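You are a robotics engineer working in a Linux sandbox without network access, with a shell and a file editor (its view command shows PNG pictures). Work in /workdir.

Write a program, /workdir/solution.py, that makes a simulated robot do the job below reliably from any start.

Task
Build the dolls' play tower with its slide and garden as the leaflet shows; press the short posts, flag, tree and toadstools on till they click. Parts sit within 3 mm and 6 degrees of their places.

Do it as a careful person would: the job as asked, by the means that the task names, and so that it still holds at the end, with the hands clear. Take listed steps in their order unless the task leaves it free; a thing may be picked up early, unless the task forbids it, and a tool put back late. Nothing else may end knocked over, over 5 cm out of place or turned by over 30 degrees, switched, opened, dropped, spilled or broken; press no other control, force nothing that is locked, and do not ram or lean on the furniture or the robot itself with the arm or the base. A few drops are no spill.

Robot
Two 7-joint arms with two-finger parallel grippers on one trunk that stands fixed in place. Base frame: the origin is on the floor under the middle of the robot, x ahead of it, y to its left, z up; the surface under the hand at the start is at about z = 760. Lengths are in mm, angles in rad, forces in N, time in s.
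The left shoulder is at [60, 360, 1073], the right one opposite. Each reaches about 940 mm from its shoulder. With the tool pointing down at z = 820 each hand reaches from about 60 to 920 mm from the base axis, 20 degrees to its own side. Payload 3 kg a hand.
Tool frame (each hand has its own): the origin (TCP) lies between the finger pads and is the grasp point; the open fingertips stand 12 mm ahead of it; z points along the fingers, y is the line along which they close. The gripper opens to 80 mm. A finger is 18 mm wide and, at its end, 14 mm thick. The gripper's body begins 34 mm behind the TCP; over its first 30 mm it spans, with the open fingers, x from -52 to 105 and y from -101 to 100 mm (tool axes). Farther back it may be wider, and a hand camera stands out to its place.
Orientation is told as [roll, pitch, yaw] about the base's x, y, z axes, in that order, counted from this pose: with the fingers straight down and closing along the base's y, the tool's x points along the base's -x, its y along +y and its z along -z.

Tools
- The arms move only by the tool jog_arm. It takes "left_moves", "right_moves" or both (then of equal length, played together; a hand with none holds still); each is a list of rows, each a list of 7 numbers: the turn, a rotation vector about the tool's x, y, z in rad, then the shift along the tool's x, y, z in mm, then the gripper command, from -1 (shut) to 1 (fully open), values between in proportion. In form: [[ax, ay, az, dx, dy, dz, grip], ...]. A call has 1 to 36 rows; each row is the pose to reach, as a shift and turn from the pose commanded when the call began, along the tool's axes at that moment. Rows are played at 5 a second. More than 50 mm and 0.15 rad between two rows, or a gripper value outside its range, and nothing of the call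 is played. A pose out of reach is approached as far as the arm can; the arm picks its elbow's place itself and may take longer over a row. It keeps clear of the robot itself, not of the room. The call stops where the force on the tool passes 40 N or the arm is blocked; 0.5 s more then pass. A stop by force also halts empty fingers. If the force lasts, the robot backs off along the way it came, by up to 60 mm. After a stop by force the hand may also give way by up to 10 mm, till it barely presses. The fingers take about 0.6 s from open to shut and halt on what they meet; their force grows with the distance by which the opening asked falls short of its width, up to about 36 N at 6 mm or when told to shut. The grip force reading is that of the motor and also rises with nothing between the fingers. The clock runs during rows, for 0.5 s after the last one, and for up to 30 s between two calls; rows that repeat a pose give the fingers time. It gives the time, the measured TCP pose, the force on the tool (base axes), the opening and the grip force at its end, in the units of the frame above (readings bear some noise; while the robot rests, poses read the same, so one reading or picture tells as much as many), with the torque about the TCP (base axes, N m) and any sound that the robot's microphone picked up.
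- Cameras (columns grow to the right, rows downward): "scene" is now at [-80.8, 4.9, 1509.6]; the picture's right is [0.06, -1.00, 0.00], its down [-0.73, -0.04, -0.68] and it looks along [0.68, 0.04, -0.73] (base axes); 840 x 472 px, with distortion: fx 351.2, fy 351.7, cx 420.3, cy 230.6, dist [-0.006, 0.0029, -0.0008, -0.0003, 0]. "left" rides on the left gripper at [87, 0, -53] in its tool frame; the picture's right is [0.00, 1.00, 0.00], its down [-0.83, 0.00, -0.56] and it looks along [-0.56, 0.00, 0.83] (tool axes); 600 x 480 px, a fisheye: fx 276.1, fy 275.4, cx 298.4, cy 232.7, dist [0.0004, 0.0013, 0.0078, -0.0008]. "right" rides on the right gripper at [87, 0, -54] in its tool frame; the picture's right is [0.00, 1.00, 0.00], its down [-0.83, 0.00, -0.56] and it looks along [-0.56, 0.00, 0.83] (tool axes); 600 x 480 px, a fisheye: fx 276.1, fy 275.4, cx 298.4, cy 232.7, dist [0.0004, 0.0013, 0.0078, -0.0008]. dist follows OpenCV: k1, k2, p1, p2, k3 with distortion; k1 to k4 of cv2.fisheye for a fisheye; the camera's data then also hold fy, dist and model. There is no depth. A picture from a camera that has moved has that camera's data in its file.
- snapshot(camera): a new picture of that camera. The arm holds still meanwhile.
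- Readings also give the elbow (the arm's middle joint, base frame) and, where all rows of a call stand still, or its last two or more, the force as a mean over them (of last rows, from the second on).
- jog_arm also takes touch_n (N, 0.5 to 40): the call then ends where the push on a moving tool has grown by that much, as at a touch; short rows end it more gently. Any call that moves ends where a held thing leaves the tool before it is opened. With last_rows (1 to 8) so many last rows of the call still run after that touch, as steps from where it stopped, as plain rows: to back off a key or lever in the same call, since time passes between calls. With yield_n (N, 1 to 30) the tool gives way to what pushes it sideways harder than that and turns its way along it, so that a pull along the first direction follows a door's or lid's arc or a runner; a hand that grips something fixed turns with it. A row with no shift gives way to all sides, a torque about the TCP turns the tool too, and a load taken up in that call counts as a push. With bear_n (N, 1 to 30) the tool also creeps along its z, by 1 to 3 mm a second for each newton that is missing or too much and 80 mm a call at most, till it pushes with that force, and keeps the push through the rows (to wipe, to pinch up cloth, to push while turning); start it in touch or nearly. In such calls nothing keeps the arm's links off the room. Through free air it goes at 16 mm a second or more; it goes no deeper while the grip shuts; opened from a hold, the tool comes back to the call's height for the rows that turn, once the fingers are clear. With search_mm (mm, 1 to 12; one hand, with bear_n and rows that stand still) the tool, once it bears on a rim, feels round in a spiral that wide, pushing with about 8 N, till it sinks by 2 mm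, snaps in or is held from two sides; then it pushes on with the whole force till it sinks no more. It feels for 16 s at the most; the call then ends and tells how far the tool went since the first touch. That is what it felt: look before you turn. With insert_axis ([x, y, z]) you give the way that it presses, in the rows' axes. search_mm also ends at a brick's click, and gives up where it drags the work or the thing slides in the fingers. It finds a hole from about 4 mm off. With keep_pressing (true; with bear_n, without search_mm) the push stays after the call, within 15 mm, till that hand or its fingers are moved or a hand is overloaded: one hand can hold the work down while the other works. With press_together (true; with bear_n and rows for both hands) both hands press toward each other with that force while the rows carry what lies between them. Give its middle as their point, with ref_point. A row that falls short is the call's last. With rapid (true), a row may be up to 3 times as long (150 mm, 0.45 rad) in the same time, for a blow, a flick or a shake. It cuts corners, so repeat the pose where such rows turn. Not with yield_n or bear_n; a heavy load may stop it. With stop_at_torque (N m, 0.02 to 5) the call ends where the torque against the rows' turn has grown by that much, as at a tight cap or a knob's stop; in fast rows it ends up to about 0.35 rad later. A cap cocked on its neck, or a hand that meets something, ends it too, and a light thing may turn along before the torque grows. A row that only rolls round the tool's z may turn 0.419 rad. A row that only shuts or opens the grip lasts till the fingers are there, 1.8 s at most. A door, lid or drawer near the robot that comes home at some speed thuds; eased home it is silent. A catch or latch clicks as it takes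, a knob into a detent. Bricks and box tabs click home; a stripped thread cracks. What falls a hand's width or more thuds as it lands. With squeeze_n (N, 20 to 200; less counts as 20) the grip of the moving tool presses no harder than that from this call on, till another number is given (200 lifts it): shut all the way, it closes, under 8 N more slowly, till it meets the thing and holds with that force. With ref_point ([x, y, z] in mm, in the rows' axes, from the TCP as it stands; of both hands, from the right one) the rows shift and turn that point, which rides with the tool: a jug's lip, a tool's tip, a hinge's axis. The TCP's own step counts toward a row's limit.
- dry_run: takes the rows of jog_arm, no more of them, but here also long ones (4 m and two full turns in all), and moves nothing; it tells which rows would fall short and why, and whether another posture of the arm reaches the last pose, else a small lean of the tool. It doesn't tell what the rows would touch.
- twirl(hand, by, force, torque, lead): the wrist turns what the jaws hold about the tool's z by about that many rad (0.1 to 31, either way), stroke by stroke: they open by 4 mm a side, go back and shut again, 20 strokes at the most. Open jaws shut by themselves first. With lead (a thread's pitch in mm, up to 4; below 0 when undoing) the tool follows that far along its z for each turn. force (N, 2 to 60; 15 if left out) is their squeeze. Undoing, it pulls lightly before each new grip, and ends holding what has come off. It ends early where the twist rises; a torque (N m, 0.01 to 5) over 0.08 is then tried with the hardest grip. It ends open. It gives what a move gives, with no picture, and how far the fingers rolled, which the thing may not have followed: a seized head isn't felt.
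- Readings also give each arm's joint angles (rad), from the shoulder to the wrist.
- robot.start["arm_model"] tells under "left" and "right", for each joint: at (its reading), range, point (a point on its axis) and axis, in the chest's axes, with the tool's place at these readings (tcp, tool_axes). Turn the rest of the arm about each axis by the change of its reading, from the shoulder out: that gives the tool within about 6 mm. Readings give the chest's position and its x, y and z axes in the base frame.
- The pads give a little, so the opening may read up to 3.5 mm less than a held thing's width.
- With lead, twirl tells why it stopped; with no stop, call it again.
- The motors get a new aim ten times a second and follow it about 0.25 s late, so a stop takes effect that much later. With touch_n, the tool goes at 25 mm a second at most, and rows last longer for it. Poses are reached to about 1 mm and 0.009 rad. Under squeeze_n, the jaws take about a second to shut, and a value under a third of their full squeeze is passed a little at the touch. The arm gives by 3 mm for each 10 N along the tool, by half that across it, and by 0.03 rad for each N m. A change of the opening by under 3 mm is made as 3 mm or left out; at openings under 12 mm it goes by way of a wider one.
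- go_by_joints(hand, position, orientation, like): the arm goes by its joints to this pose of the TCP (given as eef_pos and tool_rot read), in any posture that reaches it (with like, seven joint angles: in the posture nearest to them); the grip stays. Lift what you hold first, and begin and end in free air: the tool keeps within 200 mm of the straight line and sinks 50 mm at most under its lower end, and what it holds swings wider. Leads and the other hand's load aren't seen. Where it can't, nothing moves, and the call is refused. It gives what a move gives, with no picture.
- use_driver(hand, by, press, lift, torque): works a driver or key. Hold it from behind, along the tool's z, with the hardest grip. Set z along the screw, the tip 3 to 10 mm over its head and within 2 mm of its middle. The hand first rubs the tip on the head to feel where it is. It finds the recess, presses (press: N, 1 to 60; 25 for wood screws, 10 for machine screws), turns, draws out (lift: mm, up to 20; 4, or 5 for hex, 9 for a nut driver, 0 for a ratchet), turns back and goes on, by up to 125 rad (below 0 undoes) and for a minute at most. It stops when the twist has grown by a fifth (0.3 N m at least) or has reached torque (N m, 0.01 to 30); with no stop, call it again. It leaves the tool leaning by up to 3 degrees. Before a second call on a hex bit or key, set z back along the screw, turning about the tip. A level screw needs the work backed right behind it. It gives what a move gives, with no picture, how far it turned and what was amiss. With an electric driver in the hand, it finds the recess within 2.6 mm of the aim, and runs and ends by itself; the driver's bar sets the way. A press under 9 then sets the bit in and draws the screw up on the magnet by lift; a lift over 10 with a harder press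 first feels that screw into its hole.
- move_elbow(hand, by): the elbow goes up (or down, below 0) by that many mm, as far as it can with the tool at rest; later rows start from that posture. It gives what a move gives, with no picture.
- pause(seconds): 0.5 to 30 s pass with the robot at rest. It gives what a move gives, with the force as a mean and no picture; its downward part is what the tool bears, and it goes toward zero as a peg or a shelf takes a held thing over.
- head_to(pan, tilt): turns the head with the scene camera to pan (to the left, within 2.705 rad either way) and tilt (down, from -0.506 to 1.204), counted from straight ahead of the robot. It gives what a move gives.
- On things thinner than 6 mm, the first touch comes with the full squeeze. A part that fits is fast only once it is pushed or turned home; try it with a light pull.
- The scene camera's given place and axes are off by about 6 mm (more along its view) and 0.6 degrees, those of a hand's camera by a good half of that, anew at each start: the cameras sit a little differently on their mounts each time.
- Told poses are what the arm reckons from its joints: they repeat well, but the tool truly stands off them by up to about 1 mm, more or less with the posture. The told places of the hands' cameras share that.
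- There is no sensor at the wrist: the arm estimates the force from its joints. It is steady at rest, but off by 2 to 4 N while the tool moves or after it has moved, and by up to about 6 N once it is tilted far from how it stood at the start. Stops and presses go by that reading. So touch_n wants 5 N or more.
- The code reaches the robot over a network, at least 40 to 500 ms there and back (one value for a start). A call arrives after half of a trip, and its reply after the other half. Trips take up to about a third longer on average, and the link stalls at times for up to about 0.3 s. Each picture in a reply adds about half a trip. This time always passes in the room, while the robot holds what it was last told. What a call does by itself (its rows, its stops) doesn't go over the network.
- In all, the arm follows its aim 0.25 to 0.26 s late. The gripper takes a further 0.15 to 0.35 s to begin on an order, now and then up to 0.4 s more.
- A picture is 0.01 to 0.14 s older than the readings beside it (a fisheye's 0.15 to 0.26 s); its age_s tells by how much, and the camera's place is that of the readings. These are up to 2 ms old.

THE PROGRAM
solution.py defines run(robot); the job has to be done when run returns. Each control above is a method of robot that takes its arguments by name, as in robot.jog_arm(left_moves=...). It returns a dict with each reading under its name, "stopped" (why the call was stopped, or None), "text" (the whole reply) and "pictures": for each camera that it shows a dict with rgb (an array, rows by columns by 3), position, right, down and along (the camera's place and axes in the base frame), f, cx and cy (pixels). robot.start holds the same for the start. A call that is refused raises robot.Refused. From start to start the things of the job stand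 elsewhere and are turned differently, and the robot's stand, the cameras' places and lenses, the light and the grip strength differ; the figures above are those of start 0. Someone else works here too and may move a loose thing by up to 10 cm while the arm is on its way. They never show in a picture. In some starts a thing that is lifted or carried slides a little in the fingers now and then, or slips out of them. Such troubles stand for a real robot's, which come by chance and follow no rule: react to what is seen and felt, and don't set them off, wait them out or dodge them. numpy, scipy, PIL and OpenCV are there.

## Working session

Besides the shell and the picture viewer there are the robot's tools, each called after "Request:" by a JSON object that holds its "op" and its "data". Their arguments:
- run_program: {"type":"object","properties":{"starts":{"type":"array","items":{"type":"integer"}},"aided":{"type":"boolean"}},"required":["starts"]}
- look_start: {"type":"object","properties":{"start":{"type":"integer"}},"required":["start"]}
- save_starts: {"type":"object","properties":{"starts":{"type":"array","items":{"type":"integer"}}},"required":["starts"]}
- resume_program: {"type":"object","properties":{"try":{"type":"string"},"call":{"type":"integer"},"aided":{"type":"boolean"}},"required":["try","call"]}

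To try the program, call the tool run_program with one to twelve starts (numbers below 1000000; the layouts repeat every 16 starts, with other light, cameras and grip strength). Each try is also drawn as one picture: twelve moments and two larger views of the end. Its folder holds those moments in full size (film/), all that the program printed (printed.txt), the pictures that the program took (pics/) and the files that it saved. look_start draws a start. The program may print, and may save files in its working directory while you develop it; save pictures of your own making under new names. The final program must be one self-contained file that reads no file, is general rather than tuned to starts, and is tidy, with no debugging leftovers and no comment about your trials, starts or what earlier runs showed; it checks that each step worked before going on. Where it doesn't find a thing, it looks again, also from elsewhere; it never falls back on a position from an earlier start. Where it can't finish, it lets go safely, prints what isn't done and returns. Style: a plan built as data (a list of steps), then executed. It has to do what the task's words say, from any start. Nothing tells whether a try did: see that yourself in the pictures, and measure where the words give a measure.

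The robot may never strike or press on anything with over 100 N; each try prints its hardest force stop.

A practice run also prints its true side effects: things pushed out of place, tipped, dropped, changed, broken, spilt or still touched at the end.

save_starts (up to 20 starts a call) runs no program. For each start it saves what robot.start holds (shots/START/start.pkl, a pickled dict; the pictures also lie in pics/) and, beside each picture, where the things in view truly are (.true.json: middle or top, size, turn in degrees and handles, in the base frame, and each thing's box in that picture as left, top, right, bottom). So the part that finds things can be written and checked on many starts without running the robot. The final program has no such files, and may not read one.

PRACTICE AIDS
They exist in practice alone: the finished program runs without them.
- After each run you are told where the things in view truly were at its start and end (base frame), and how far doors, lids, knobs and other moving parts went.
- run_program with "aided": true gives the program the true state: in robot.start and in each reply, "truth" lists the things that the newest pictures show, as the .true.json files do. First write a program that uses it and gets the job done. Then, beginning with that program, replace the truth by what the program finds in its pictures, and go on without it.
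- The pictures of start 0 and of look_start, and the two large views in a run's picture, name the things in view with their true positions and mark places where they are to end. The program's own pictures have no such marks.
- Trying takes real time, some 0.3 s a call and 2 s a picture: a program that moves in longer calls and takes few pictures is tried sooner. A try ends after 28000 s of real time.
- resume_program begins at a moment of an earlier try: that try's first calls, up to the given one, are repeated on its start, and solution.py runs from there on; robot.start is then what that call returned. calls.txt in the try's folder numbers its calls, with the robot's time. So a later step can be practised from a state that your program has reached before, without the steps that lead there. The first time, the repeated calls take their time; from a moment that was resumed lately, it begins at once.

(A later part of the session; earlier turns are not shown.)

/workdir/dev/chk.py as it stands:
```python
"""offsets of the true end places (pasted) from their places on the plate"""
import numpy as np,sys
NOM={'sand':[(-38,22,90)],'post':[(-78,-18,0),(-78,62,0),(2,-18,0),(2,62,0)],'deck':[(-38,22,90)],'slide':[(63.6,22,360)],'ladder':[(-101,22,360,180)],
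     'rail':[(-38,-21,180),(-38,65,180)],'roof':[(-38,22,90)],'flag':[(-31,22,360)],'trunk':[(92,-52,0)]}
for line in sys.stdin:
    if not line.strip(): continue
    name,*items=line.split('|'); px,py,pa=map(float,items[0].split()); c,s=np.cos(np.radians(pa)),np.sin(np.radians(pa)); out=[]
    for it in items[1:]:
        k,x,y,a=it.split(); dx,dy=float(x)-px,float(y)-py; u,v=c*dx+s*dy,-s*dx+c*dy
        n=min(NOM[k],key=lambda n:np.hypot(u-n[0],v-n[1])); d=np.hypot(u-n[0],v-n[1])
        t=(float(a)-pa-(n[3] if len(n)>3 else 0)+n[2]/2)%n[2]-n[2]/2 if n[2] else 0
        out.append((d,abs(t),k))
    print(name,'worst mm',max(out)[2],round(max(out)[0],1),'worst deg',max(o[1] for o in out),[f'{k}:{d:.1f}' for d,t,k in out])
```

View /workdir/pics/v.png

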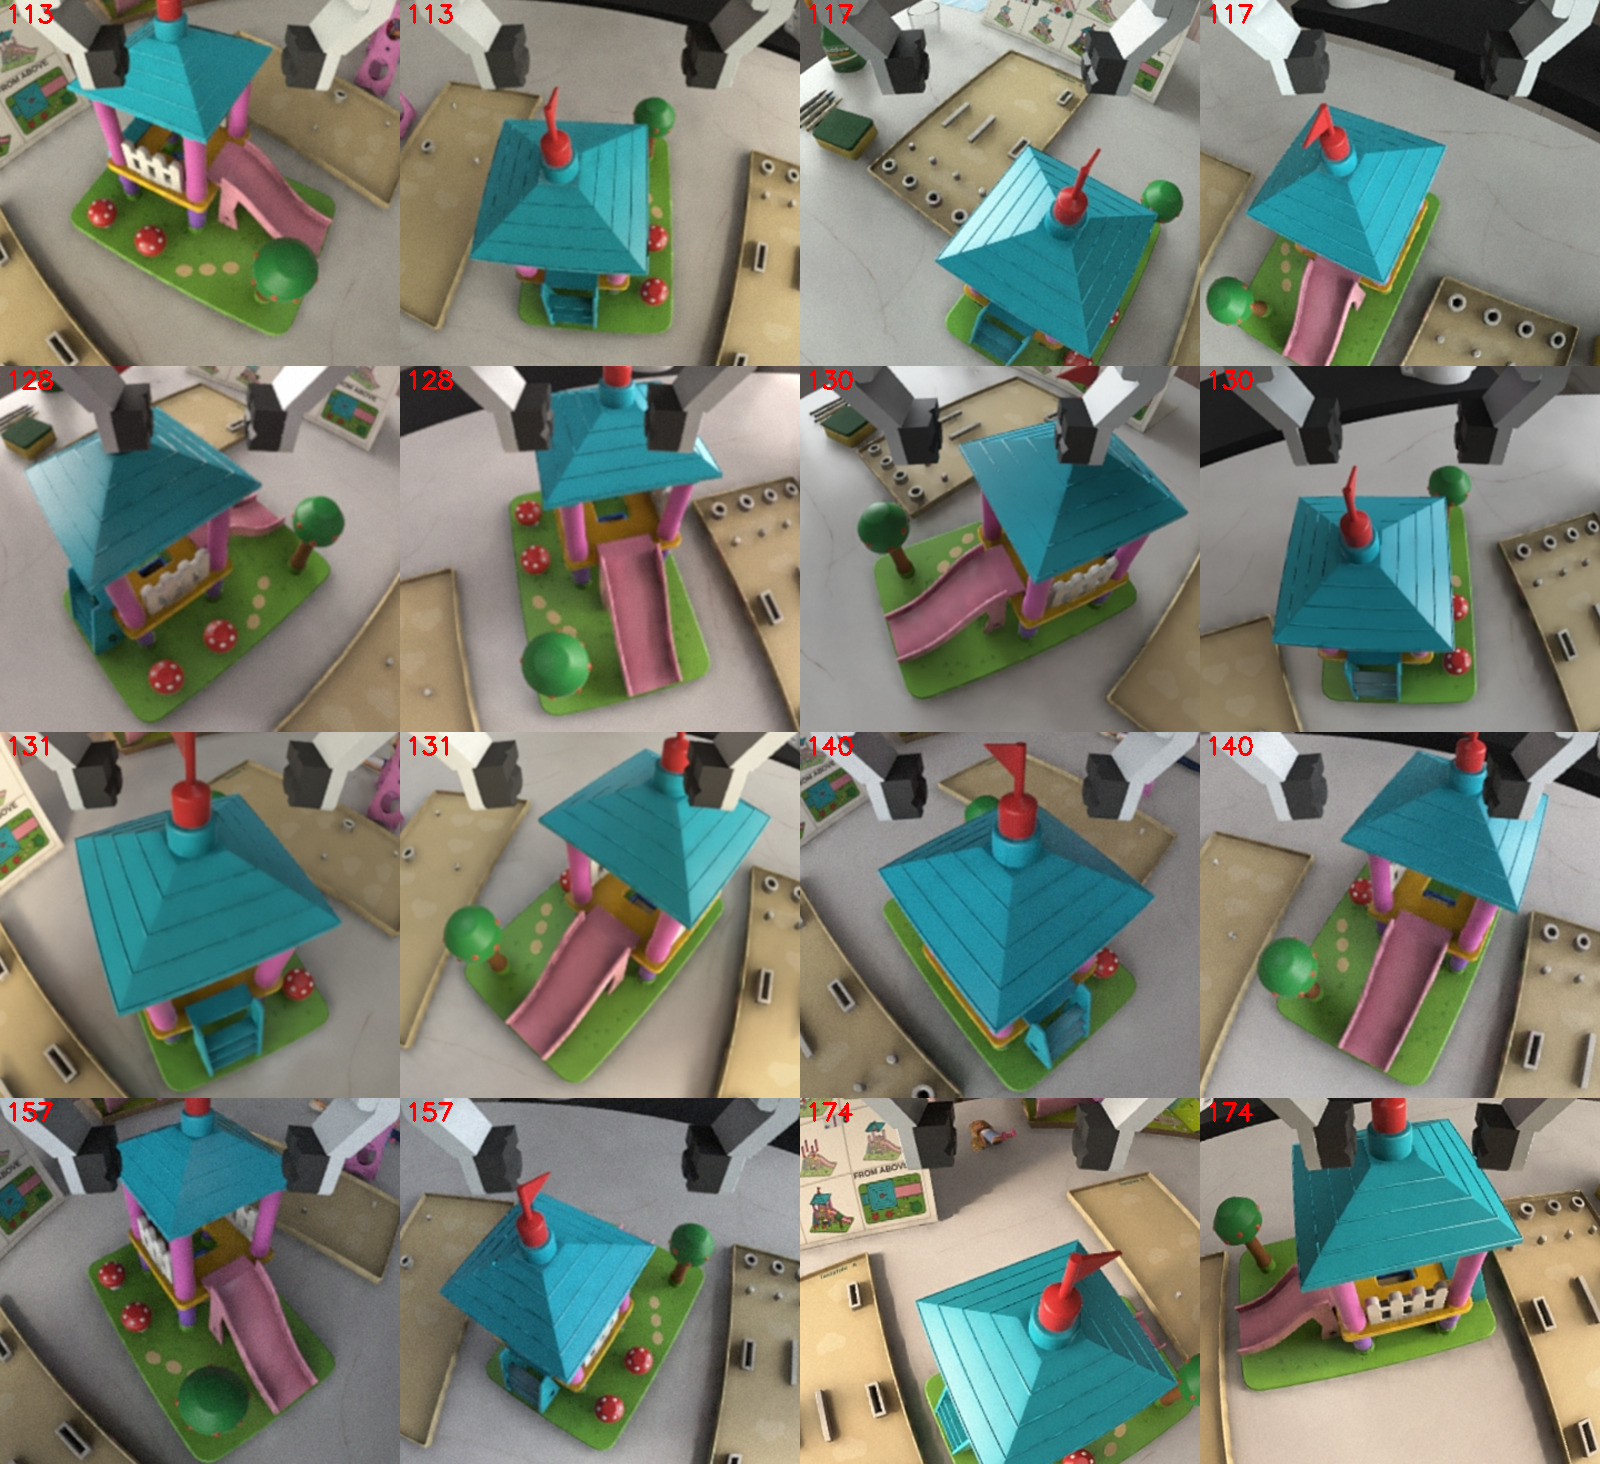

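View /workdir/runs/067_start174/film.png

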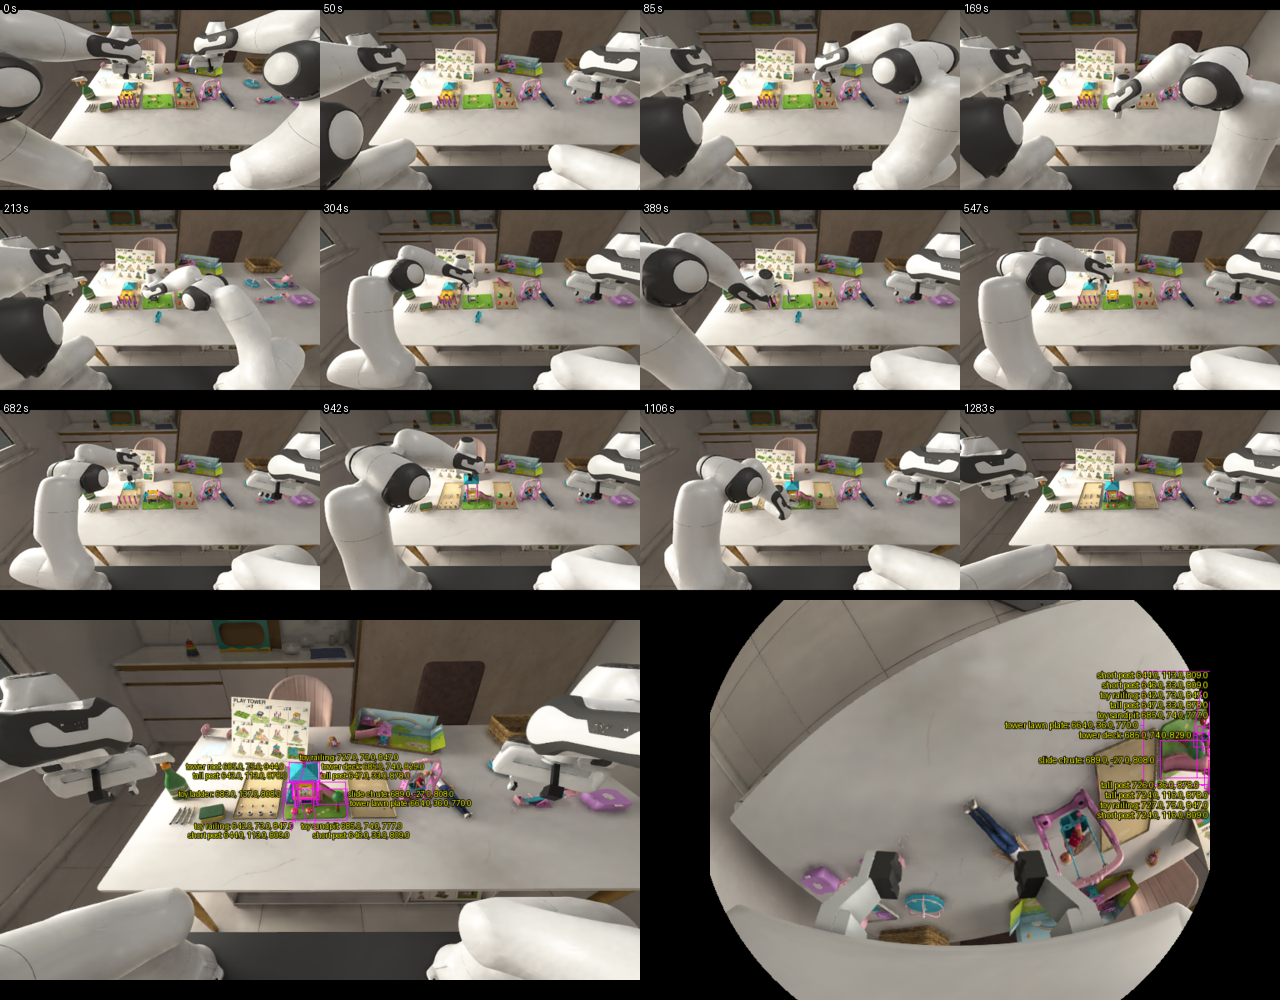

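```bash
cd /workdir && cat src/h_hands.py
```

```text
# ---------------------------------------------------------------------------
# Taking a part and setting it down
# ---------------------------------------------------------------------------

# How far a part may sit from its pose in the hand: as taken, after it has rolled, sunk or swung, and with the fingers open.
AS_TAKEN = (1, 0.7, 0.8, 0.01, 0.012, 0.03)
ROLLED = (1, 0.7, 0.8, 0.01, 0.012, 0.3)
SUNK = (1.5, 0.7, 8, 0.01, 0.02, 0.03)
SWUNG = (3, 0.7, 6, 0.02, 0.25, 0.05)
CLINGING = (5, 5, 3, 0.03, 0.03, 0.03)
ROLLS = [(0, 0, 0, 0, 0, angle) for angle in (0.2, -0.2)]
SWINGS = [(0, 0, z, 0, angle, 0) for z in (0, -10) for angle in (0, 0.35, -0.35, 0.7, -0.7)]
# How far the plate, and the parts that take another, may show from their poses.
PLATE_SEEN = (4, 4, 0.5, 0.002, 0.002, 0.03)
HOST_SEEN = (1.5, 1.5, 0.5, 0.004, 0.004, 0.02)
# How far a part that can roll may show from its seat, and the turn from which it is out of place there.
SWIVELLED = (3, 3, 3, 0.02, 0.02, 0.3)
ASKEW = 6 * DEG
# Places to try round a seat: toward the camera, where it judges worst, and across.
PECKS = [(0, 0, 0)] + [(sign * x, sign * y, 0) for x, y in ((1.8, 0), (0.9, 1.4), (0.9, -1.4), (3.6, 0), (0, 2.8), (2.7, 1.4),
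                                                            (2.7, -1.4), (1.8, 2.8), (1.8, -2.8)) for sign in (1, -1)]
IN_SEAT = 3.5
# A hand that turns by so much while it feels for the way in has sunk on one side of the part only.
TIPPED = 0.045
CLICK_FORCES = (18, 27, 33)
STRIP_FORCE = 34
# After so many setbacks in one grip, a part is just laid down.
HOPELESS = 4
CLOSE_VIEWS = [(75, 0, 170), (0, 0, 170), (-85, 5, 170), (-170, 5, 170)]


@dataclass
class Hold:
    """A part between the fingers."""
    arm: Arm
    part: Thing
    grip: Grip
    inside: np.ndarray        # the part's pose in the tool's frame
    taken: np.ndarray         # that pose when it was taken, or when it was last seen to have slid
    setbacks: int = 0
    clings: bool = False      # whether it has come along with the open fingers

    @property
    def pose(self):
        return self.arm.pose @ self.inside

    @property
    def width(self):
        return self.grip.pinch.width

    @property
    def load(self):
        return apply(self.inside, self.part.kind.solid.surface[::3])

    @property
    def firm(self):
        """Whether the fingers still stand as far apart as the part is wide."""
        return self.arm.width > max(self.width - 4, 0.5 * self.width)

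    def tool_for(self, seat, height):
        """The tool's pose at which the part stands at a height over a seat."""
        return shift(z=height) @ aligned(self.part.kind, seat, self.pose) @ inverse(self.inside)


class Handler(Surveyor):
    """Picks and places parts under the eye of the hand's camera."""

    aim = None                # the reach that a hand is on its way to

    def approach(self, part, reach):
        """Brings the open hand to a part, measuring on the way where it lies."""
        table, arm, self.aim = self.table, reach.arm, reach
        part.pose = reach.part
        relative = inverse(part.pose) @ reach.tool
        self.call_up(arm)
        arm.opening = reach.grip.opening
        ready = reach.tool @ STAND_OFF
        way = Planner(table).way_out(arm, ready, 60, arm.opening)
        self.travel(arm, way.pop())
        views = [self.look(arm)]
        table.review(views[-1], table.things)
        arm.ease(way + [part.pose @ relative @ STAND_OFF])
        views.append(self.look(arm))
        table.review(views[-1], [part])
        pose, result = table.fitted(views, part.kind, part.pose, (3, 3, 0.6, 0.003, 0.003, 0.1), (6, 3, 2), part)
        trace("part", result.values.round(2), round(result.share, 2), round(result.filled, 2), round(result.matched))
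        if result.good:
            part.pose = aligned(part.kind, pose, reach.part)
        elif result.filled < 0.35 or len(part.missed_from) < 2:
            part.miss(views[-1])
            part.lost = True
            raise Trouble(f"the {part.kind.name} does not show clearly")
        part.missed_from.clear()
        tool = part.pose @ relative
        arm.ease([tool @ shift(z=-36), tool], 8)

    def pick(self, part, take):
        arm, grip = take.arm, take.grip
        self.approach(part, take)
        arm.grip(0)
        if abs(arm.width + 0.5 - grip.pinch.width) > min(3.5, 0.6 * grip.pinch.width):
            raise Trouble(f"the fingers shut to {arm.width:.1f} mm")
        x, _, z = apply(inverse(arm.pose) @ part.pose, grip.pinch.point) - apply(inverse(grip.tool), grip.pinch.point)
        inside = shift(x, 0, z) @ inverse(grip.tool)
        self.hold, part.clicked, part.laid_out = Hold(arm, part, grip, inside, inside), False, False

    def snatch(self, part, take):
        """Takes a part by whatever comes between the pads, which serves only to lay it down elsewhere."""
        arm = take.arm
        self.approach(part, take)
        arm.grip(0)
        if arm.width < 1.5:
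            raise Trouble("the fingers shut on nothing")
        inside = inverse(arm.pose) @ part.pose
        self.hold = Hold(arm, part, replace(take.grip, pinch=Pinch((0, 0, 0), arm.width + 0.5)), inside, inside, HOPELESS)

    def lift(self):
        hold = self.hold
        hold.part.pose = hold.pose
        hold.arm.ease([shift(z=self.table.depth(hold.part) + LIFT) @ hold.arm.pose], 8)

    def inspect_hold(self, view):
        """Measures how the part sits between the fingers."""
        hold, kind = self.hold, self.hold.part.kind
        to_camera = inverse(view.pose) @ view.tool
        sights = self.table.sights([view], kind, view.tool @ hold.inside, hold.part)

        def inside(values):
            return hold.taken @ hold.grip.frame @ nudge(values) @ inverse(hold.grip.frame)

        def fitted(sigmas, reaches, start=None):
            return fit(sights, lambda values: [to_camera @ inside(values)] * len(sights), sigmas, reaches, start, 0.6)

        result = firm = fitted(ROLLED if kind.rolls else AS_TAKEN, (6, 3, 2))
        for start in ROLLS * kind.rolls:
            other = fitted(ROLLED, (14, 6, 3, 2), start)
            if other.against(result.values) > 16 + 2 * result.against(other.values):
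                result = other
        for sigmas, start in [(SUNK, None)] + [(SWUNG, start) for start in SWINGS]:
            if start is None or not result.sure and not (kind.pale and result.good):
                other = fitted(sigmas, (30, 14, 6, 3, 2), start)
                if (other.against(result.values) > 8 + 2 * result.against(other.values)
                        and other.share > max(result.share - 0.03, min(2 * firm.share, 0.55)) and other.filled > result.filled - 0.1):
                    result = other
        trace("hold", *[f"{r.values[:3].round(1)} {(r.values[3:] / DEG).round(1)} {r.share:.2f} {r.filled:.2f} {r.matched:.0f}" for r in [firm] + [result] * (result is not firm)], "SLID" * (result is not firm))
        if not hold.firm or result.share < 0.28:
            raise Trouble("the part is not seen between the fingers")
        hold.inside = inside(result.values)
        if result is not firm:
            hold.taken = hold.inside
        hold.part.pose = hold.pose

    def measure_plate(self, views):
        """Brings the plate's pose up to date. Gives the shift by which the views show it off that level pose."""
        table = self.table
        table.review(views[-1], [table.plate])
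        pose, result = table.fitted(views, PLATE, table.plate.pose, PLATE_SEEN, (10, 5, 3, 2))
        trace("plate", result.values[:3], result.values[3:] / DEG, round(result.share, 2), round(result.matched))
        if not result.good and result.sought > 80 and table.plate.miss(views[-1]):
            raise Changed("the plate is not where it was")
        if not result.good or result.sought < 80:
            return np.eye(4)
        table.move_plate(pose)
        return pose @ inverse(table.plate.pose)

    def find_seat(self, views, step):
        """Where the part has to go, as the plate and the parts that take it show in the views."""
        table = self.table
        seat = self.measure_plate(views) @ table.seat(step)
        sights, poses = [], []
        for host in table.parts:
            if host.step and host.kind is step.host:
                found = table.sights(views, host.kind, host.pose, host)
                sights += found
                poses += [inverse(table.seat(step)) @ host.pose] * len(found)
        if not sights:
            return seat

        def poses_at(values):
            return [inverse(sight[0].pose) @ seat @ nudge(values) @ pose for sight, pose in zip(sights, poses)]

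        result = fit(sights, poses_at, HOST_SEEN, (10, 6, 3, 2))
        trace("host", result.values[:3], result.values[3:] / DEG, round(result.share, 2), round(result.matched))
        return seat @ nudge(result.values)

    def carry(self, move):
        """Brings the held part to just over its goal, measuring both on the way. Gives the goal's pose."""
        hold, step, self.aim = self.hold, move.step, move.put
        arm, travel = hold.arm, move.travel
        ready = shift(z=travel + LIFT) @ move.put.tool
        way = Planner(self.table, hold.part).way_out(arm, ready, 35, hold.width, hold.load)
        self.travel(arm, way[-1])
        views, goal = [], move.put.part
        for height in (None, travel + LIFT, travel + 4):
            if height:
                arm.ease([hold.tool_for(goal, height)], 12)
            views = views[-1:] + [self.look(arm)]
            self.inspect_hold(views[-1])
            if not height:
                self.table.review(views[-1], self.others())
            if step:
                goal = self.find_seat(views, step)
            trace("off", (hold.pose - goal)[:3, 3], round(offset_between(hold.part.kind, goal, hold.pose)[1] / DEG, 1))
            tool = hold.tool_for(goal, 0)
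            if not arm.reaches(tool, 5) or Planner(self.table, hold.part).room(arm, tool, hold.grip.opening)[0] < -2:
                raise Trouble("the hand has no room with the part as it sits in the fingers")
        return goal

    def line_up(self, seat, height):
        """Brings the held part exactly over a seat, coming down to it each time so that the joints rest alike."""
        hold = self.hold
        for _ in range(3):
            goal = hold.tool_for(seat, height)
            if np.linalg.norm((hold.pose - seat)[:2, 3]) < 0.35 and angle_between(goal, hold.arm.pose) < 0.007:
                break
            hold.arm.move([shift(z=5) @ goal, goal], 10)
        trace("lined", (hold.pose - seat)[:3, 3], round(angle_between(goal, hold.arm.pose) / DEG, 1))

    def sink(self, seat):
        """Lowers the held part till it touches. Gives its height over the seat."""
        hold = self.hold
        hold.arm.push(-UP * (max((hold.pose - seat)[2, 3], 0) + 6), 6)
        trace("sunk", (hold.pose - seat)[:3, 3], hold.arm.force)
        return (hold.pose - seat)[2, 3]

    def feel(self, seat, radius):
        """Lets the held part, which is in touch, feel round for its way in. Gives its height over the seat."""
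        arm = self.hold.arm
        before = arm.pose
        arm.play([before] * 2, bear_n=10, search_mm=radius, insert_axis=[float(v) for v in -before[2, :3]])
        trace("search", radius, (self.hold.pose - seat)[:3, 3], arm.reply["stopped"])
        if angle_between(before, arm.pose) > TIPPED:
            raise Trouble("the part has tipped over a rim")
        return self.sink(seat)

    def insert(self, seat, travel):
        """Lets the held part down into its seat; where it meets a rim, tries round about and then feels for it."""
        arm, lowest, highest = self.hold.arm, math.inf, travel
        across = turn(z=heading(arm.pose))
        for peck in PECKS:
            self.line_up(shift(*apply(across, peck)) @ seat, travel + 4)
            height = self.sink(seat)
            highest = max(highest, height)
            home = IN_SEAT + min(highest - travel, 4)
            if home < height < lowest - 0.4:
                lowest = height
                arm.press(12)
                height = self.sink(seat)
                if home < height < highest - 1.2:
                    height = self.feel(seat, 2)
            if height < home:
                return
        self.line_up(seat, travel + 4)
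        if self.sink(seat) > home and self.feel(seat, 5) > home:
            raise Trouble("the part does not go in")

    def click(self, arm, heard_before):
        """Presses harder and harder till a click is heard. Tells whether one was."""
        for force in CLICK_FORCES:
            if arm.clicks == heard_before:
                z0 = arm.pose[2, 3]  # dev
                arm.press(force)
                trace("pressed", force, round(arm.pose[2, 3] - z0, 1), arm.force)
        return arm.clicks > heard_before

    def centre(self, step):
        """Shifts the seated part, and with it the loose posts under it, to stand plumb over its place on the plate."""
        arm, error = self.hold.arm, (self.table.seat(step) - self.hold.pose)[:3, 3] * [1, 1, 0]
        if np.linalg.norm(error) > 1:
            arm.push(error * min(2.5 / np.linalg.norm(error), 1), 6)
            trace("centred", error, (self.table.seat(step) - self.hold.pose)[:3, 3])

    def release(self):
        """Opens the fingers and draws them back. Gives a view from there.

        A part that comes along is gripped again, and the next time the open fingers first push down to strip it off.
        """
        hold, self.hold = self.hold, None
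        arm, part = hold.arm, hold.part
        arm.grip(hold.grip.opening)
        if hold.clings and arm.push(-UP * 6, 6):
            arm.press(STRIP_FORCE)
            trace("stripped", arm.force, (hold.pose - part.pose)[:3, 3])
        arm.ease([arm.pose @ STAND_OFF])
        view = self.look(arm)
        _, stayed = self.table.fitted([view], part.kind, part.pose, SEATED, without=part)
        _, came = self.table.fitted([view], part.kind, hold.pose, CLINGING, (24, 12, 6, 3, 2), part)
        trace("released", *[f"{r.share:.2f} {r.filled:.2f} {r.matched:.0f}" for r in (stayed, came)])
        if (came.good and came.score > stayed.score or came.filled > stayed.filled + 0.3) and not part.clicked:
            arm.grip(0)
            if hold.firm:
                self.hold, hold.clings = hold, True
                hold.setbacks += HOPELESS // 2
                raise Changed(f"the {part.kind.name} clings to a finger")
            arm.grip(hold.grip.opening)
        return view

    def place(self, move):
        hold, step = self.hold, move.step
        arm, part = hold.arm, hold.part
        goal, heard_before = self.carry(move), arm.clicks
        if move.travel:
            self.insert(goal, move.travel)
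        else:
            self.sink(goal)
        if step and step.clicks:
            part.clicked = self.click(arm, heard_before)
        elif step:
            arm.press(9)
        if step and step.sways:
            self.centre(step)
        part.pose, part.doubt = aligned(part.kind, goal, hold.pose), 2.0
        view = self.release()
        if step:
            self.check_seat(part, step, arm, [view, self.look_across(arm, part)])
        elif lean(goal) > 0.01:
            part.pose, part.lost, part.laid_out = self.table.settled(part.kind, part.pose), True, True
        else:
            self.table.review(view, [part])

    def verdicts(self, views, placed):
        """Measures the (part, step) pairs that should be in their seats. Tells for each part in view whether it is."""
        table, found = self.table, {}
        offset = self.measure_plate(views)
        for part, step in placed:
            seat = aligned(part.kind, table.seat(step), part.pose)
            _, result = table.fitted(views, part.kind, offset @ seat, SEATED, (14, 8, 4, 2), part)
            trace("placed", step.name, result.values[:3], result.values[3:] / DEG, round(result.share, 2), round(result.filled, 2), round(result.matched), "plate", table.plate.pose[:3, 3])
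            shows = result.good or result.filled > 0.6 and (part.clicked or part.kind.pale and result.faint)
            if result.sought > 60:
                pose = table.perched(views, part, offset @ seat, varied(part.kind, seat, result.values))
                found[part] = table.sits(replace(part, pose=pose, lost=not shows), step)
        return found

    def check_seat(self, part, step, arm, views):
        """Makes sure that a part sits in its seat: by these views, or else by more from all round."""
        table = self.table
        part.pose = aligned(part.kind, table.seat(step), part.pose)
        first = self.verdicts(views, [(part, step)]).get(part)
        if not first:
            views = self.look_round(arm, part.middle, CLOSE_VIEWS)
            if not self.verdicts(views, [(part, step)]).get(part, first is None):
                pose, result = table.fitted(views, part.kind, part.pose, ANYHOW, (16, 8, 4, 2), part)
                part.step, part.pose, part.lost = None, table.perched(views, part, part.pose, pose), not result.good
                raise Trouble(f"the {part.kind.name} does not sit in its place")
        part.pose = aligned(part.kind, table.seat(step), part.pose)
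        if part.kind.rolls:
            fits = [table.fitted([view], part.kind, part.pose, SWIVELLED, (14, 8, 4, 2, 2), part)[1] for view in views]
            trace("twist", [(round(r.values[5] / DEG, 1), round(r.share, 2)) for r in fits])
            part.askew = abs(np.mean([result.values[5] for result in fits if result.sure] or [0])) > ASKEW

    def look_across(self, arm, part):
        """A view of a part that the hand has just left, from a quarter turn round."""
        spin = arm.spin(arm.pose) / DEG
        return self.look_round(arm, part.middle, [(spin - math.copysign(85, spin + 45), 5, 170)])[0]

    def press_home(self, part, step):
        """Presses with the fingertips on a part that stands in its seat but has not clicked."""
        planner = Planner(self.table, part)
        reaches = [planner.reach(arm, grip, part.kind, part.pose, LIFT) for arm in self.arms for grip in presses(part.kind)]
        reach = min(filter(None, reaches), key=lambda reach: reach.cost + reach.grip.cost, default=None)
        if not reach:
            raise Trouble(f"no hand can press on the {part.kind.name}")
        arm, heard_before = reach.arm, reach.arm.clicks
        self.approach(part, reach)
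        arm.push(-UP * 14, 6)
        part.clicked = self.click(arm, heard_before)
        arm.ease([arm.pose @ STAND_OFF])
        self.check_seat(part, step, arm, [self.look(arm), self.look_across(arm, part)])

    def lay_down(self):
        """Lays the held part on a bare piece of the table, leaning the hand where that helps to right it or to pry it off."""
        hold, table = self.hold, self.table
        arm, part = hold.arm, hold.part
        planner, held = Planner(table, part), np.vstack([hold.load, *hand_corners(hold.width)])
        options = []
        for tilt in np.arange(45 if hold.clings else -30, 61, 15) * DEG:
            attitude = turn(y=-tilt) @ FINGERS_DOWN
            lowest = apply(attitude, held)[:, 2].min()
            fall = apply(attitude, hold.load)[:, 2].min() - lowest
            merit = 8 * lean(part.kind.toppled(attitude @ hold.inside)) + fall / 4 + abs(tilt)
            for (cost, spot), yaw in product(table.free_spots(part)[:5], np.arange(8) * math.pi / 4):
                pose = turn(z=yaw) @ attitude
                pose[:3, 3] = spot - [*apply(pose @ hold.inside, part.kind.solid.middle)[:2], lowest - 5]
                options.append((merit + cost + planner.strain(arm, pose, hold.grip.opening, 50, math.inf), pose))
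        cost, pose = min(options, key=lambda option: option[0], default=(math.inf, None))
        if cost < math.inf:
            self.travel(arm, shift(z=50) @ pose)
        arm.touch(arm.path([shift(z=table.height - 10 - apply(arm.pose, held)[:, 2].min()) @ arm.pose], 2.0), 6)
        part.pose, part.lost, part.laid_out = hold.pose, True, False
        self.release()
        part.pose = table.settled(part.kind, part.pose)

    def recover(self, trouble):
        """Brings the hand that was at work into a safe state and sees what has become of the things near it."""
        hold, aim, self.aim = self.hold, self.aim, None
        if aim and not isinstance(trouble, Changed) and LEFT_THE_TOOL not in str(trouble):
            aim.arm.failures.append(aim.tool)
            if hold:
                hold.setbacks += 1
        if hold:
            hold.arm.grip(0)
            if hold.firm:
                self.lift()
                return
            self.hold, part = None, hold.part
            part.pose, part.lost = shift(z=self.table.height - hold.pose[2, 3]) @ hold.pose, True
        if aim:
            arm = aim.arm
            arm.grip(aim.grip.opening)
            if min(Planner(self.table).room(arm, arm.pose, arm.opening)) < 12:
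                arm.ease([arm.pose @ STAND_OFF])
            self.table.review(self.look(arm), self.others())
```

```bash
cd /workdir && python dev/chk.py <<'E'
113|691 -27 -166|sand 733 -39 -75|post 704 -88 0|post 684 -10 0|post 762 9 0|post 781 -68 0|deck 733 -39 104|slide 635 -64 -166|ladder 794 -23 14|rail 722 2 -166|rail 743 -80 14|roof 733 -40 -166
157|632 -105 163|sand 661 -138 163|post 611 -163 0|post 635 -87 0|post 712 -111 0|post 688 -187 0|deck 662 -137 73|slide 565 -107 163|ladder 722 -155 -17|rail 675 -97 163|rail 650 -179 -17|roof 662 -138 163|flag 655 -135 163
174|664 36 -88|sand 685 74 -89|post 726 36 0|post 647 33 0|post 724 116 0|post 643 113 0|deck 685 74 92|slide 689 -27 -88|ladder 683 137 92|rail 727 75 92|rail 642 73 92|roof 685 75 -88
117|627 -28 3|sand 589 -8 3|post 626 34 0|post 546 30 0|post 550 -50 0|post 630 -46 0|deck 588 -8 3|slide 690 -3 2|ladder 525 -11 -177|rail 591 -50 -177|rail 586 35 -177|roof 588 -8 -87|flag 595 -7 3
128|539 108 -4|sand 502 132 -4|post 545 170 0|post 465 175 0|post 461 95 0|post 540 90 0|deck 503 132 86|slide 604 126 -4|ladder 440 137 176|rail 500 90 176|rail 506 175 -4|roof 503 132 176
130|555 107 162|sand 584 75 -18|post 534 49 0|post 559 125 0|post 635 100 0|post 610 24 0|deck 585 74 72|slide 489 107 161|ladder 644 54 -18|rail 599 115 161|rail 571 34 -18|roof 584 74 162|flag 577 76 161|trunk 484 185 0
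131|705 -14 -23|sand 679 22 157|post 731 43 0|post 699 -31 0|post 657 74 0|post 625 1 0|deck 679 21 67|slide 772 -19 -23|ladder 621 47 157|rail 661 -18 -23|rail 696 60 -23|roof 678 22 -114|flag 684 19 -25
140|655 -44 -9|sand 621 -16 82|post 667 17 0|post 654 -62 0|post 575 -49 0|post 588 30 0|deck 621 -16 81|slide 721 -31 -9|ladder 559 -6 171|rail 615 -58 171|rail 628 27 -10|roof 621 -16 -99|flag 628 -17 -8
E
cat dev/frompics.py; cat dev/core.py; cat dev/t158b.py; python - <<'E'
import glob,cv2,numpy as np
fs=sorted(glob.glob('/workdir/runs/067_start174/pics/*.png'))[-8:]
ims=[cv2.imread(f)[::-1,::-1].copy() for f in fs]
for im,f in zip(ims,fs): cv2.putText(im,f.split('/')[-1],(5,22),0,.7,(0,0,255),2)
cv2.imwrite('/workdir/pics/v.png',np.vstack([np.hstack(ims[i:i+4]) for i in (0,4)]))
E
```

```text
113 worst mm rail 1.1 worst deg 1.0 ['sand:0.2', 'post:0.4', 'post:0.7', 'post:0.5', 'post:0.7', 'deck:0.2', 'slide:0.5', 'ladder:1.0', 'rail:1.0', 'rail:1.1', 'roof:0.9']
157 worst mm sand 1.2 worst deg 0.0 ['sand:1.2', 'post:1.2', 'post:0.4', 'post:0.4', 'post:0.5', 'deck:0.2', 'slide:0.5', 'ladder:0.6', 'rail:1.1', 'rail:1.0', 'roof:0.9', 'flag:0.2']
174 worst mm rail 1.4 worst deg 1.0 ['sand:0.8', 'post:0.2', 'post:1.0', 'post:0.8', 'post:0.4', 'deck:0.8', 'slide:0.8', 'ladder:0.9', 'rail:1.4', 'rail:0.4', 'roof:0.4']
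117 worst mm rail 1.3 worst deg 1.0 ['sand:1.1', 'post:0.2', 'post:0.2', 'post:0.1', 'post:0.1', 'deck:0.1', 'slide:0.7', 'ladder:0.3', 'rail:1.3', 'rail:0.4', 'roof:0.1', 'flag:0.7']
128 worst mm post 1.2 worst deg 0.0 ['sand:0.9', 'post:0.4', 'post:0.6', 'post:1.2', 'post:0.3', 'deck:0.7', 'slide:0.5', 'ladder:0.2', 'rail:0.5', 'rail:0.6', 'roof:0.7']
130 worst mm slide 1.8 worst deg 1.0 ['sand:0.7', 'post:0.4', 'post:0.4', 'post:0.3', 'post:0.1', 'deck:0.7', 'slide:1.8', 'ladder:0.9', 'rail:1.4', 'rail:0.6', 'roof:0.5', 'flag:0.8', 'trunk:0.4']
131 worst mm post 1.6 worst deg 2.0 ['sand:1.0', 'post:0.7', 'post:0.9', 'post:0.6', 'post:1.6', 'deck:0.4', 'slide:0.4', 'ladder:1.3', 'rail:0.9', 'rail:0.9', 'roof:1.1', 'flag:1.2']
140 worst mm slide 1.2 worst deg 1.0 ['sand:0.3', 'post:0.3', 'post:0.2', 'post:0.6', 'post:0.7', 'deck:0.3', 'slide:1.2', 'ladder:0.6', 'rail:1.1', 'rail:0.9', 'roof:0.3', 'flag:0.5']
from core import *
def surveyed(folder,start):
    """replays the survey of a clean run from its pictures"""
    st=pickle.load(open(f'/workdir/shots/{start}/start.pkl','rb'))
    files=[f for f in sorted(glob.glob(f'/workdir/runs/{folder}/pics/*.json'),key=lambda f:int(os.path.basename(f).split('_')[0])) if not os.path.basename(f).startswith('000')]
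    class R(FakeRobot):
        n=0
        def snapshot(s,camera):
            f=files[s.n]; s.n+=1; assert camera in f,(camera,f)
            return {'pictures':{camera:{**json.load(open(f)),'rgb':cv2.imread(f[:-4]+'png')[...,::-1]}}}
    r=R(st); b=Builder(r); views=[]
    def travel(arm,goal): arm.pose=goal
    b.travel=travel
    look=b.look
    def keep(arm): views.append(look(arm)); return views[-1]
    b.look=keep
    b.prepare(); return b,views,r
if __name__=='__main__':
    b,views,r=surveyed('053_start105',105)
    t=b.table; print(len(t.parts),len(t.clutter))
    m=b.next_move(PLAN[0]); print(m.part.kind.name,m.cost,m.take.cost,m.take.tool)
    P=Planner(t,m.part)
    for z in (0,-20,-45): print(z,P.room(m.take.arm,m.take.tool@shift(z=z),m.take.grip.opening,True))
    del b.travel,b.look
    for a in b.arms: a.robot=None
    save_state(b,'/tmp/s105.pkl')
    ims=[]
    for v in views:
        if v.arm.name!='right': continue
        im=(np.clip(v.rgb,0,1)*255).astype(np.uint8).copy()
        c=t.clutter[(t.clutter[:,1]<-330)]
        for u in v.pixels(apply(inverse(v.pose),c)).astype(int):
            if 0<=u[0]<600 and 0<=u[1]<480: im[u[1],u[0]]=(0,255,0)
        ims.append(im[::-1,::-1])
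    save('v',tile(ims[:2]+ims[-4:],3))
import glob,pickle,sys,os,json,time
for _f in sorted(glob.glob('/workdir/src/[a-y]_*.py')):
    exec(compile(open(_f).read(),_f,'exec'))
class FakeRobot:
    class Refused(Exception): pass
    def __init__(s,start): s.start=start
def save(name,rgb):
    if rgb.dtype!=np.uint8: rgb=(np.clip(rgb,0,1)*255).astype(np.uint8)
    cv2.imwrite('/workdir/pics/'+name+'.png',np.ascontiguousarray(rgb[...,::-1]))
def overlay(view,items,k=4,pad=14,size=None,flip=True,whole=False):
    """items: (shape, pose in camera frame)"""
    px=np.vstack([view.pixels(apply(T,s.outline(inverse(T)[:3,3],2000)[0])) for s,T in items]+[np.zeros((0,2))])
    px=px[(np.abs(px)<2000).all(1)]
    if whole or not len(px): lo=np.zeros(2);hi=view.size
    else: lo=np.maximum(px.min(0)-pad,0).astype(int); hi=np.minimum(px.max(0)+pad,view.size).astype(int)
    if size:
        k=min(size[0]/(hi-lo)[0],size[1]/(hi-lo)[1]); c=(lo+hi)/2; W,H=size
    else:
        c=(lo+hi)/2; W,H=((hi-lo)*k).astype(int)
    M=np.array([[k,0,W/2-k*c[0]],[0,k,H/2-k*c[1]]])
    if flip: M=np.array([[-k,0,W/2+k*c[0]],[0,-k,H/2+k*c[1]]])
    im=(np.clip(cv2.warpAffine(view.rgb,M,(int(W),int(H)),flags=cv2.INTER_CUBIC),0,1)*255).astype(np.uint8)
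    for u in px@M[:,:2].T+M[:,2]:
        cv2.circle(im,(int(round(u[0]*16)),int(round(u[1]*16))),14 if k>1.6 else 6,(255,255,0),-1,cv2.LINE_AA,4)
    return im
def ortho(view,cam,o,ex,ey,w,h,res=5,step=10,grid=True):
    u=(np.arange(int(w*res))+.5)/res-w/2; v=h/2-(np.arange(int(h*res))+.5)/res
    P=np.asarray(o,float)+u[None,:,None]*np.asarray(ex,float)+v[:,None,None]*np.asarray(ey,float)
    im=(np.clip(cv2.remap(view.rgb,view.pixels(apply(inverse(cam),P)).astype(np.float32),None,cv2.INTER_CUBIC),0,1)*255).astype(np.uint8)
    if grid:
      for k in range(-60,61):
        x=int(round((k*step+w/2)*res-.5)); y=int(round((h/2-k*step)*res-.5))
        if 0<=x<im.shape[1]:
            im[::4,x]=(255,255,255) if k else (0,0,255); cv2.putText(im,str(k*step),(x+2,12),0,.4,(0,0,0),1)
        if 0<=y<im.shape[0]:
            im[y,::4]=(255,255,255) if k else (0,0,255); cv2.putText(im,str(k*step),(2,y-2),0,.4,(0,0,0),1)
    return im
def tile(ims,cols):
    H=max(i.shape[0] for i in ims); W=max(i.shape[1] for i in ims)
    ims=[np.pad(i,((0,H-i.shape[0]),(0,W-i.shape[1]),(0,0))) for i in ims]
    ims+= [np.zeros_like(ims[0])]*(-len(ims)%cols)
    return np.vstack([np.hstack(ims[i:i+cols]) for i in range(0,len(ims),cols)])
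def truth(s):
    T={}
    for c in ['scene','left','right']:
        for t in json.load(open(f'/workdir/shots/{s}/pics/000_{c}.true.json'))['things']:
            T[(t['name'],tuple(t['centre']))]=t
    o={}
    for t in T.values(): o.setdefault(t['name'],[]).append(t)
    return o
np.set_printoptions(precision=2,suppress=True,linewidth=160)
class Replay:
    class Refused(Exception): pass
    class End(BaseException): pass
    def __init__(s,folder,stop=None):
        f=glob.glob(f'/workdir/runs/{folder}/rec.pkl')[0]
        s.start,s.log=pickle.load(open(f,'rb')); s.n=0; s.stop=stop
    def __getattr__(s,name):
        def call(**kw):
            if s.n>=len(s.log) or s.n==s.stop: raise s.End()
            nm,k,rep=s.log[s.n]; s.n+=1
            if nm!=name: print('replay diverged at',s.n,nm,name); raise s.End()
            if isinstance(rep,tuple): raise s.Refused(rep[1])
            rep=dict(rep)
            if rep.get('pictures'): rep['pictures']={c:{**p,'rgb':cv2.imdecode(p['rgb'],1)} for c,p in rep['pictures'].items()}
            return rep
        return call
class _U(pickle.Unpickler):
    def persistent_load(s,p):
        K={k.name:k for k in [k for k,_ in KIT]+[TRAY,PLATE]}
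        return {'kind':lambda n:K[n],'step':lambda n:[x for x in PLAN if x.name==n][0],'robot':lambda n:None,'cls':lambda n:globals()[n]}[p[0]](p[1])
@cache
def _wb(folder): return {a:white_balance(p) for a,p in Replay(folder).start['pictures'].items()}
def state(folder,n,robot=None):
    b=Builder.__new__(Builder); b.__dict__.update(_U(open(glob.glob(f'/workdir/runs/{folder}/state_{n}.pkl')[0],'rb')).load())
    for a in b.arms:
        a.robot=robot
        if not hasattr(a,'white_balance'): a.white_balance=_wb(folder)[a.name]
    return b
def trace(*a): print(*a)
def tilt_of(g): return round(math.degrees(math.atan2(g.tool[2,0],-g.tool[2,2])))
def replay(folder,n,stop,show=None):
    """runs the builder on recorded replies from state n up to call stop; gives builder and the views with snapshots of hold/table"""
    R=Replay(folder); base=0
    if R.start.get('clock',1)>0.5: base=min(int(f.split('state_')[1][:-4]) for f in glob.glob(f'/workdir/runs/{folder}/state_*.pkl'))
    R.n=n-base; R.stop=stop-base; b=state(folder,n,R); seen={}; _l=Arm.look; _p=Arm.play; last=[None]
    def note():
        if last[0]:
            k,v=last[0]; seen[k]=(v,[(t.kind,t.pose.copy()) for t in b.table.things]); last[0]=None
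    def look(self):
        note(); v=_l(self); last[0]=(R.n+base,v); return v
    def play(self,*a,**k):
        note(); return _p(self,*a,**k)
    Arm.look=look; Arm.play=play
    try:
        for st in b.open_steps(): b.carry_out(st)
    except R.End: pass
    except Trouble as e: print('Trouble',e)
    finally: note(); Arm.look=_l; Arm.play=_p
    return b,seen
def shown(seen,k,names,size=(420,420),also=(),pad=25):
    v,things=seen[k]; cam=inverse(v.pose)
    c=[(np.linalg.norm(p[:3,3]-v.tool[:3,3]),kd,p) for kd,p in things if kd.name in names]
    _,kd,p=min(c,key=lambda x:x[0])
    return overlay(v,[(kd.looks[0][0],cam@p)]+[(sh,cam@things[-1][1]) for sh in also],size=size,pad=pad)
def views_of(folder,calls,n=None):
    """the recorded views at these calls, with the builder of the last state before the first"""
    ns=sorted(int(f.split('state_')[1][:-4]) for f in glob.glob(f'/workdir/runs/{folder}/state_*.pkl'))
    b=state(folder,n or max([k for k in ns if k<=calls[0]] or ns[:1])); R=Replay(folder); base=ns[0] if R.start.get('clock',1)>0.5 else 0; out=[]
    for c in calls:
        while R.log[c-1-base][0]!='snapshot': c+=1
        nm,k,rep=R.log[c-1-base]; arm=[a for a in b.arms if a.name==k['camera']][0]; p=rep['pictures'][arm.name]
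        w=next((r[arm.name+'_width'] for _,_,r in R.log[c-1-base::-1] if arm.name+'_width' in r),80.)
        v=View({**p,'rgb':cv2.imdecode(p['rgb'],1)},arm); v.tool=v.told@inverse(arm.camera); v.hand=hand_in_view(w); out.append(v)
    return b,out
def both(v,kind,pose,size=(330,330),pad=30):
    import copy
    it=[(kind.looks[0][0],inverse(v.pose)@pose)]; w=copy.copy(v); w.rgb=np.repeat(v.likely(kind.colour)[...,None],3,2)*.7
    return [overlay(v,it,size=size,pad=pad),overlay(w,it,size=size,pad=pad)]
class _P(pickle.Pickler):
    def persistent_id(s,o):
        if isinstance(o,Kind): return ('kind',o.name)
        if isinstance(o,Step): return ('step',o.name)
        if isinstance(o,Replay): return ('robot',0)
        if isinstance(o,type) and globals().get(o.__name__) is o and o.__module__==Kind.__module__: return ('cls',o.__name__)
def save_state(b,path):
    for a in b.arms: a.reply={k:v for k,v in a.reply.items() if k!='pictures'}
    with open(path,'wb') as f: _P(f).dump(b.__dict__)
from frompics import *
folder='060_start158'
b,views,r=surveyed(folder,158)
del b.travel,b.look
for a in b.arms: a.robot=None
save_state(b,'/tmp/s158.pkl')
for p in b.table.parts:
    if p.kind is RAILING: print(p.pose[:3,3],heading(p.pose)/DEG,p.lost)
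```

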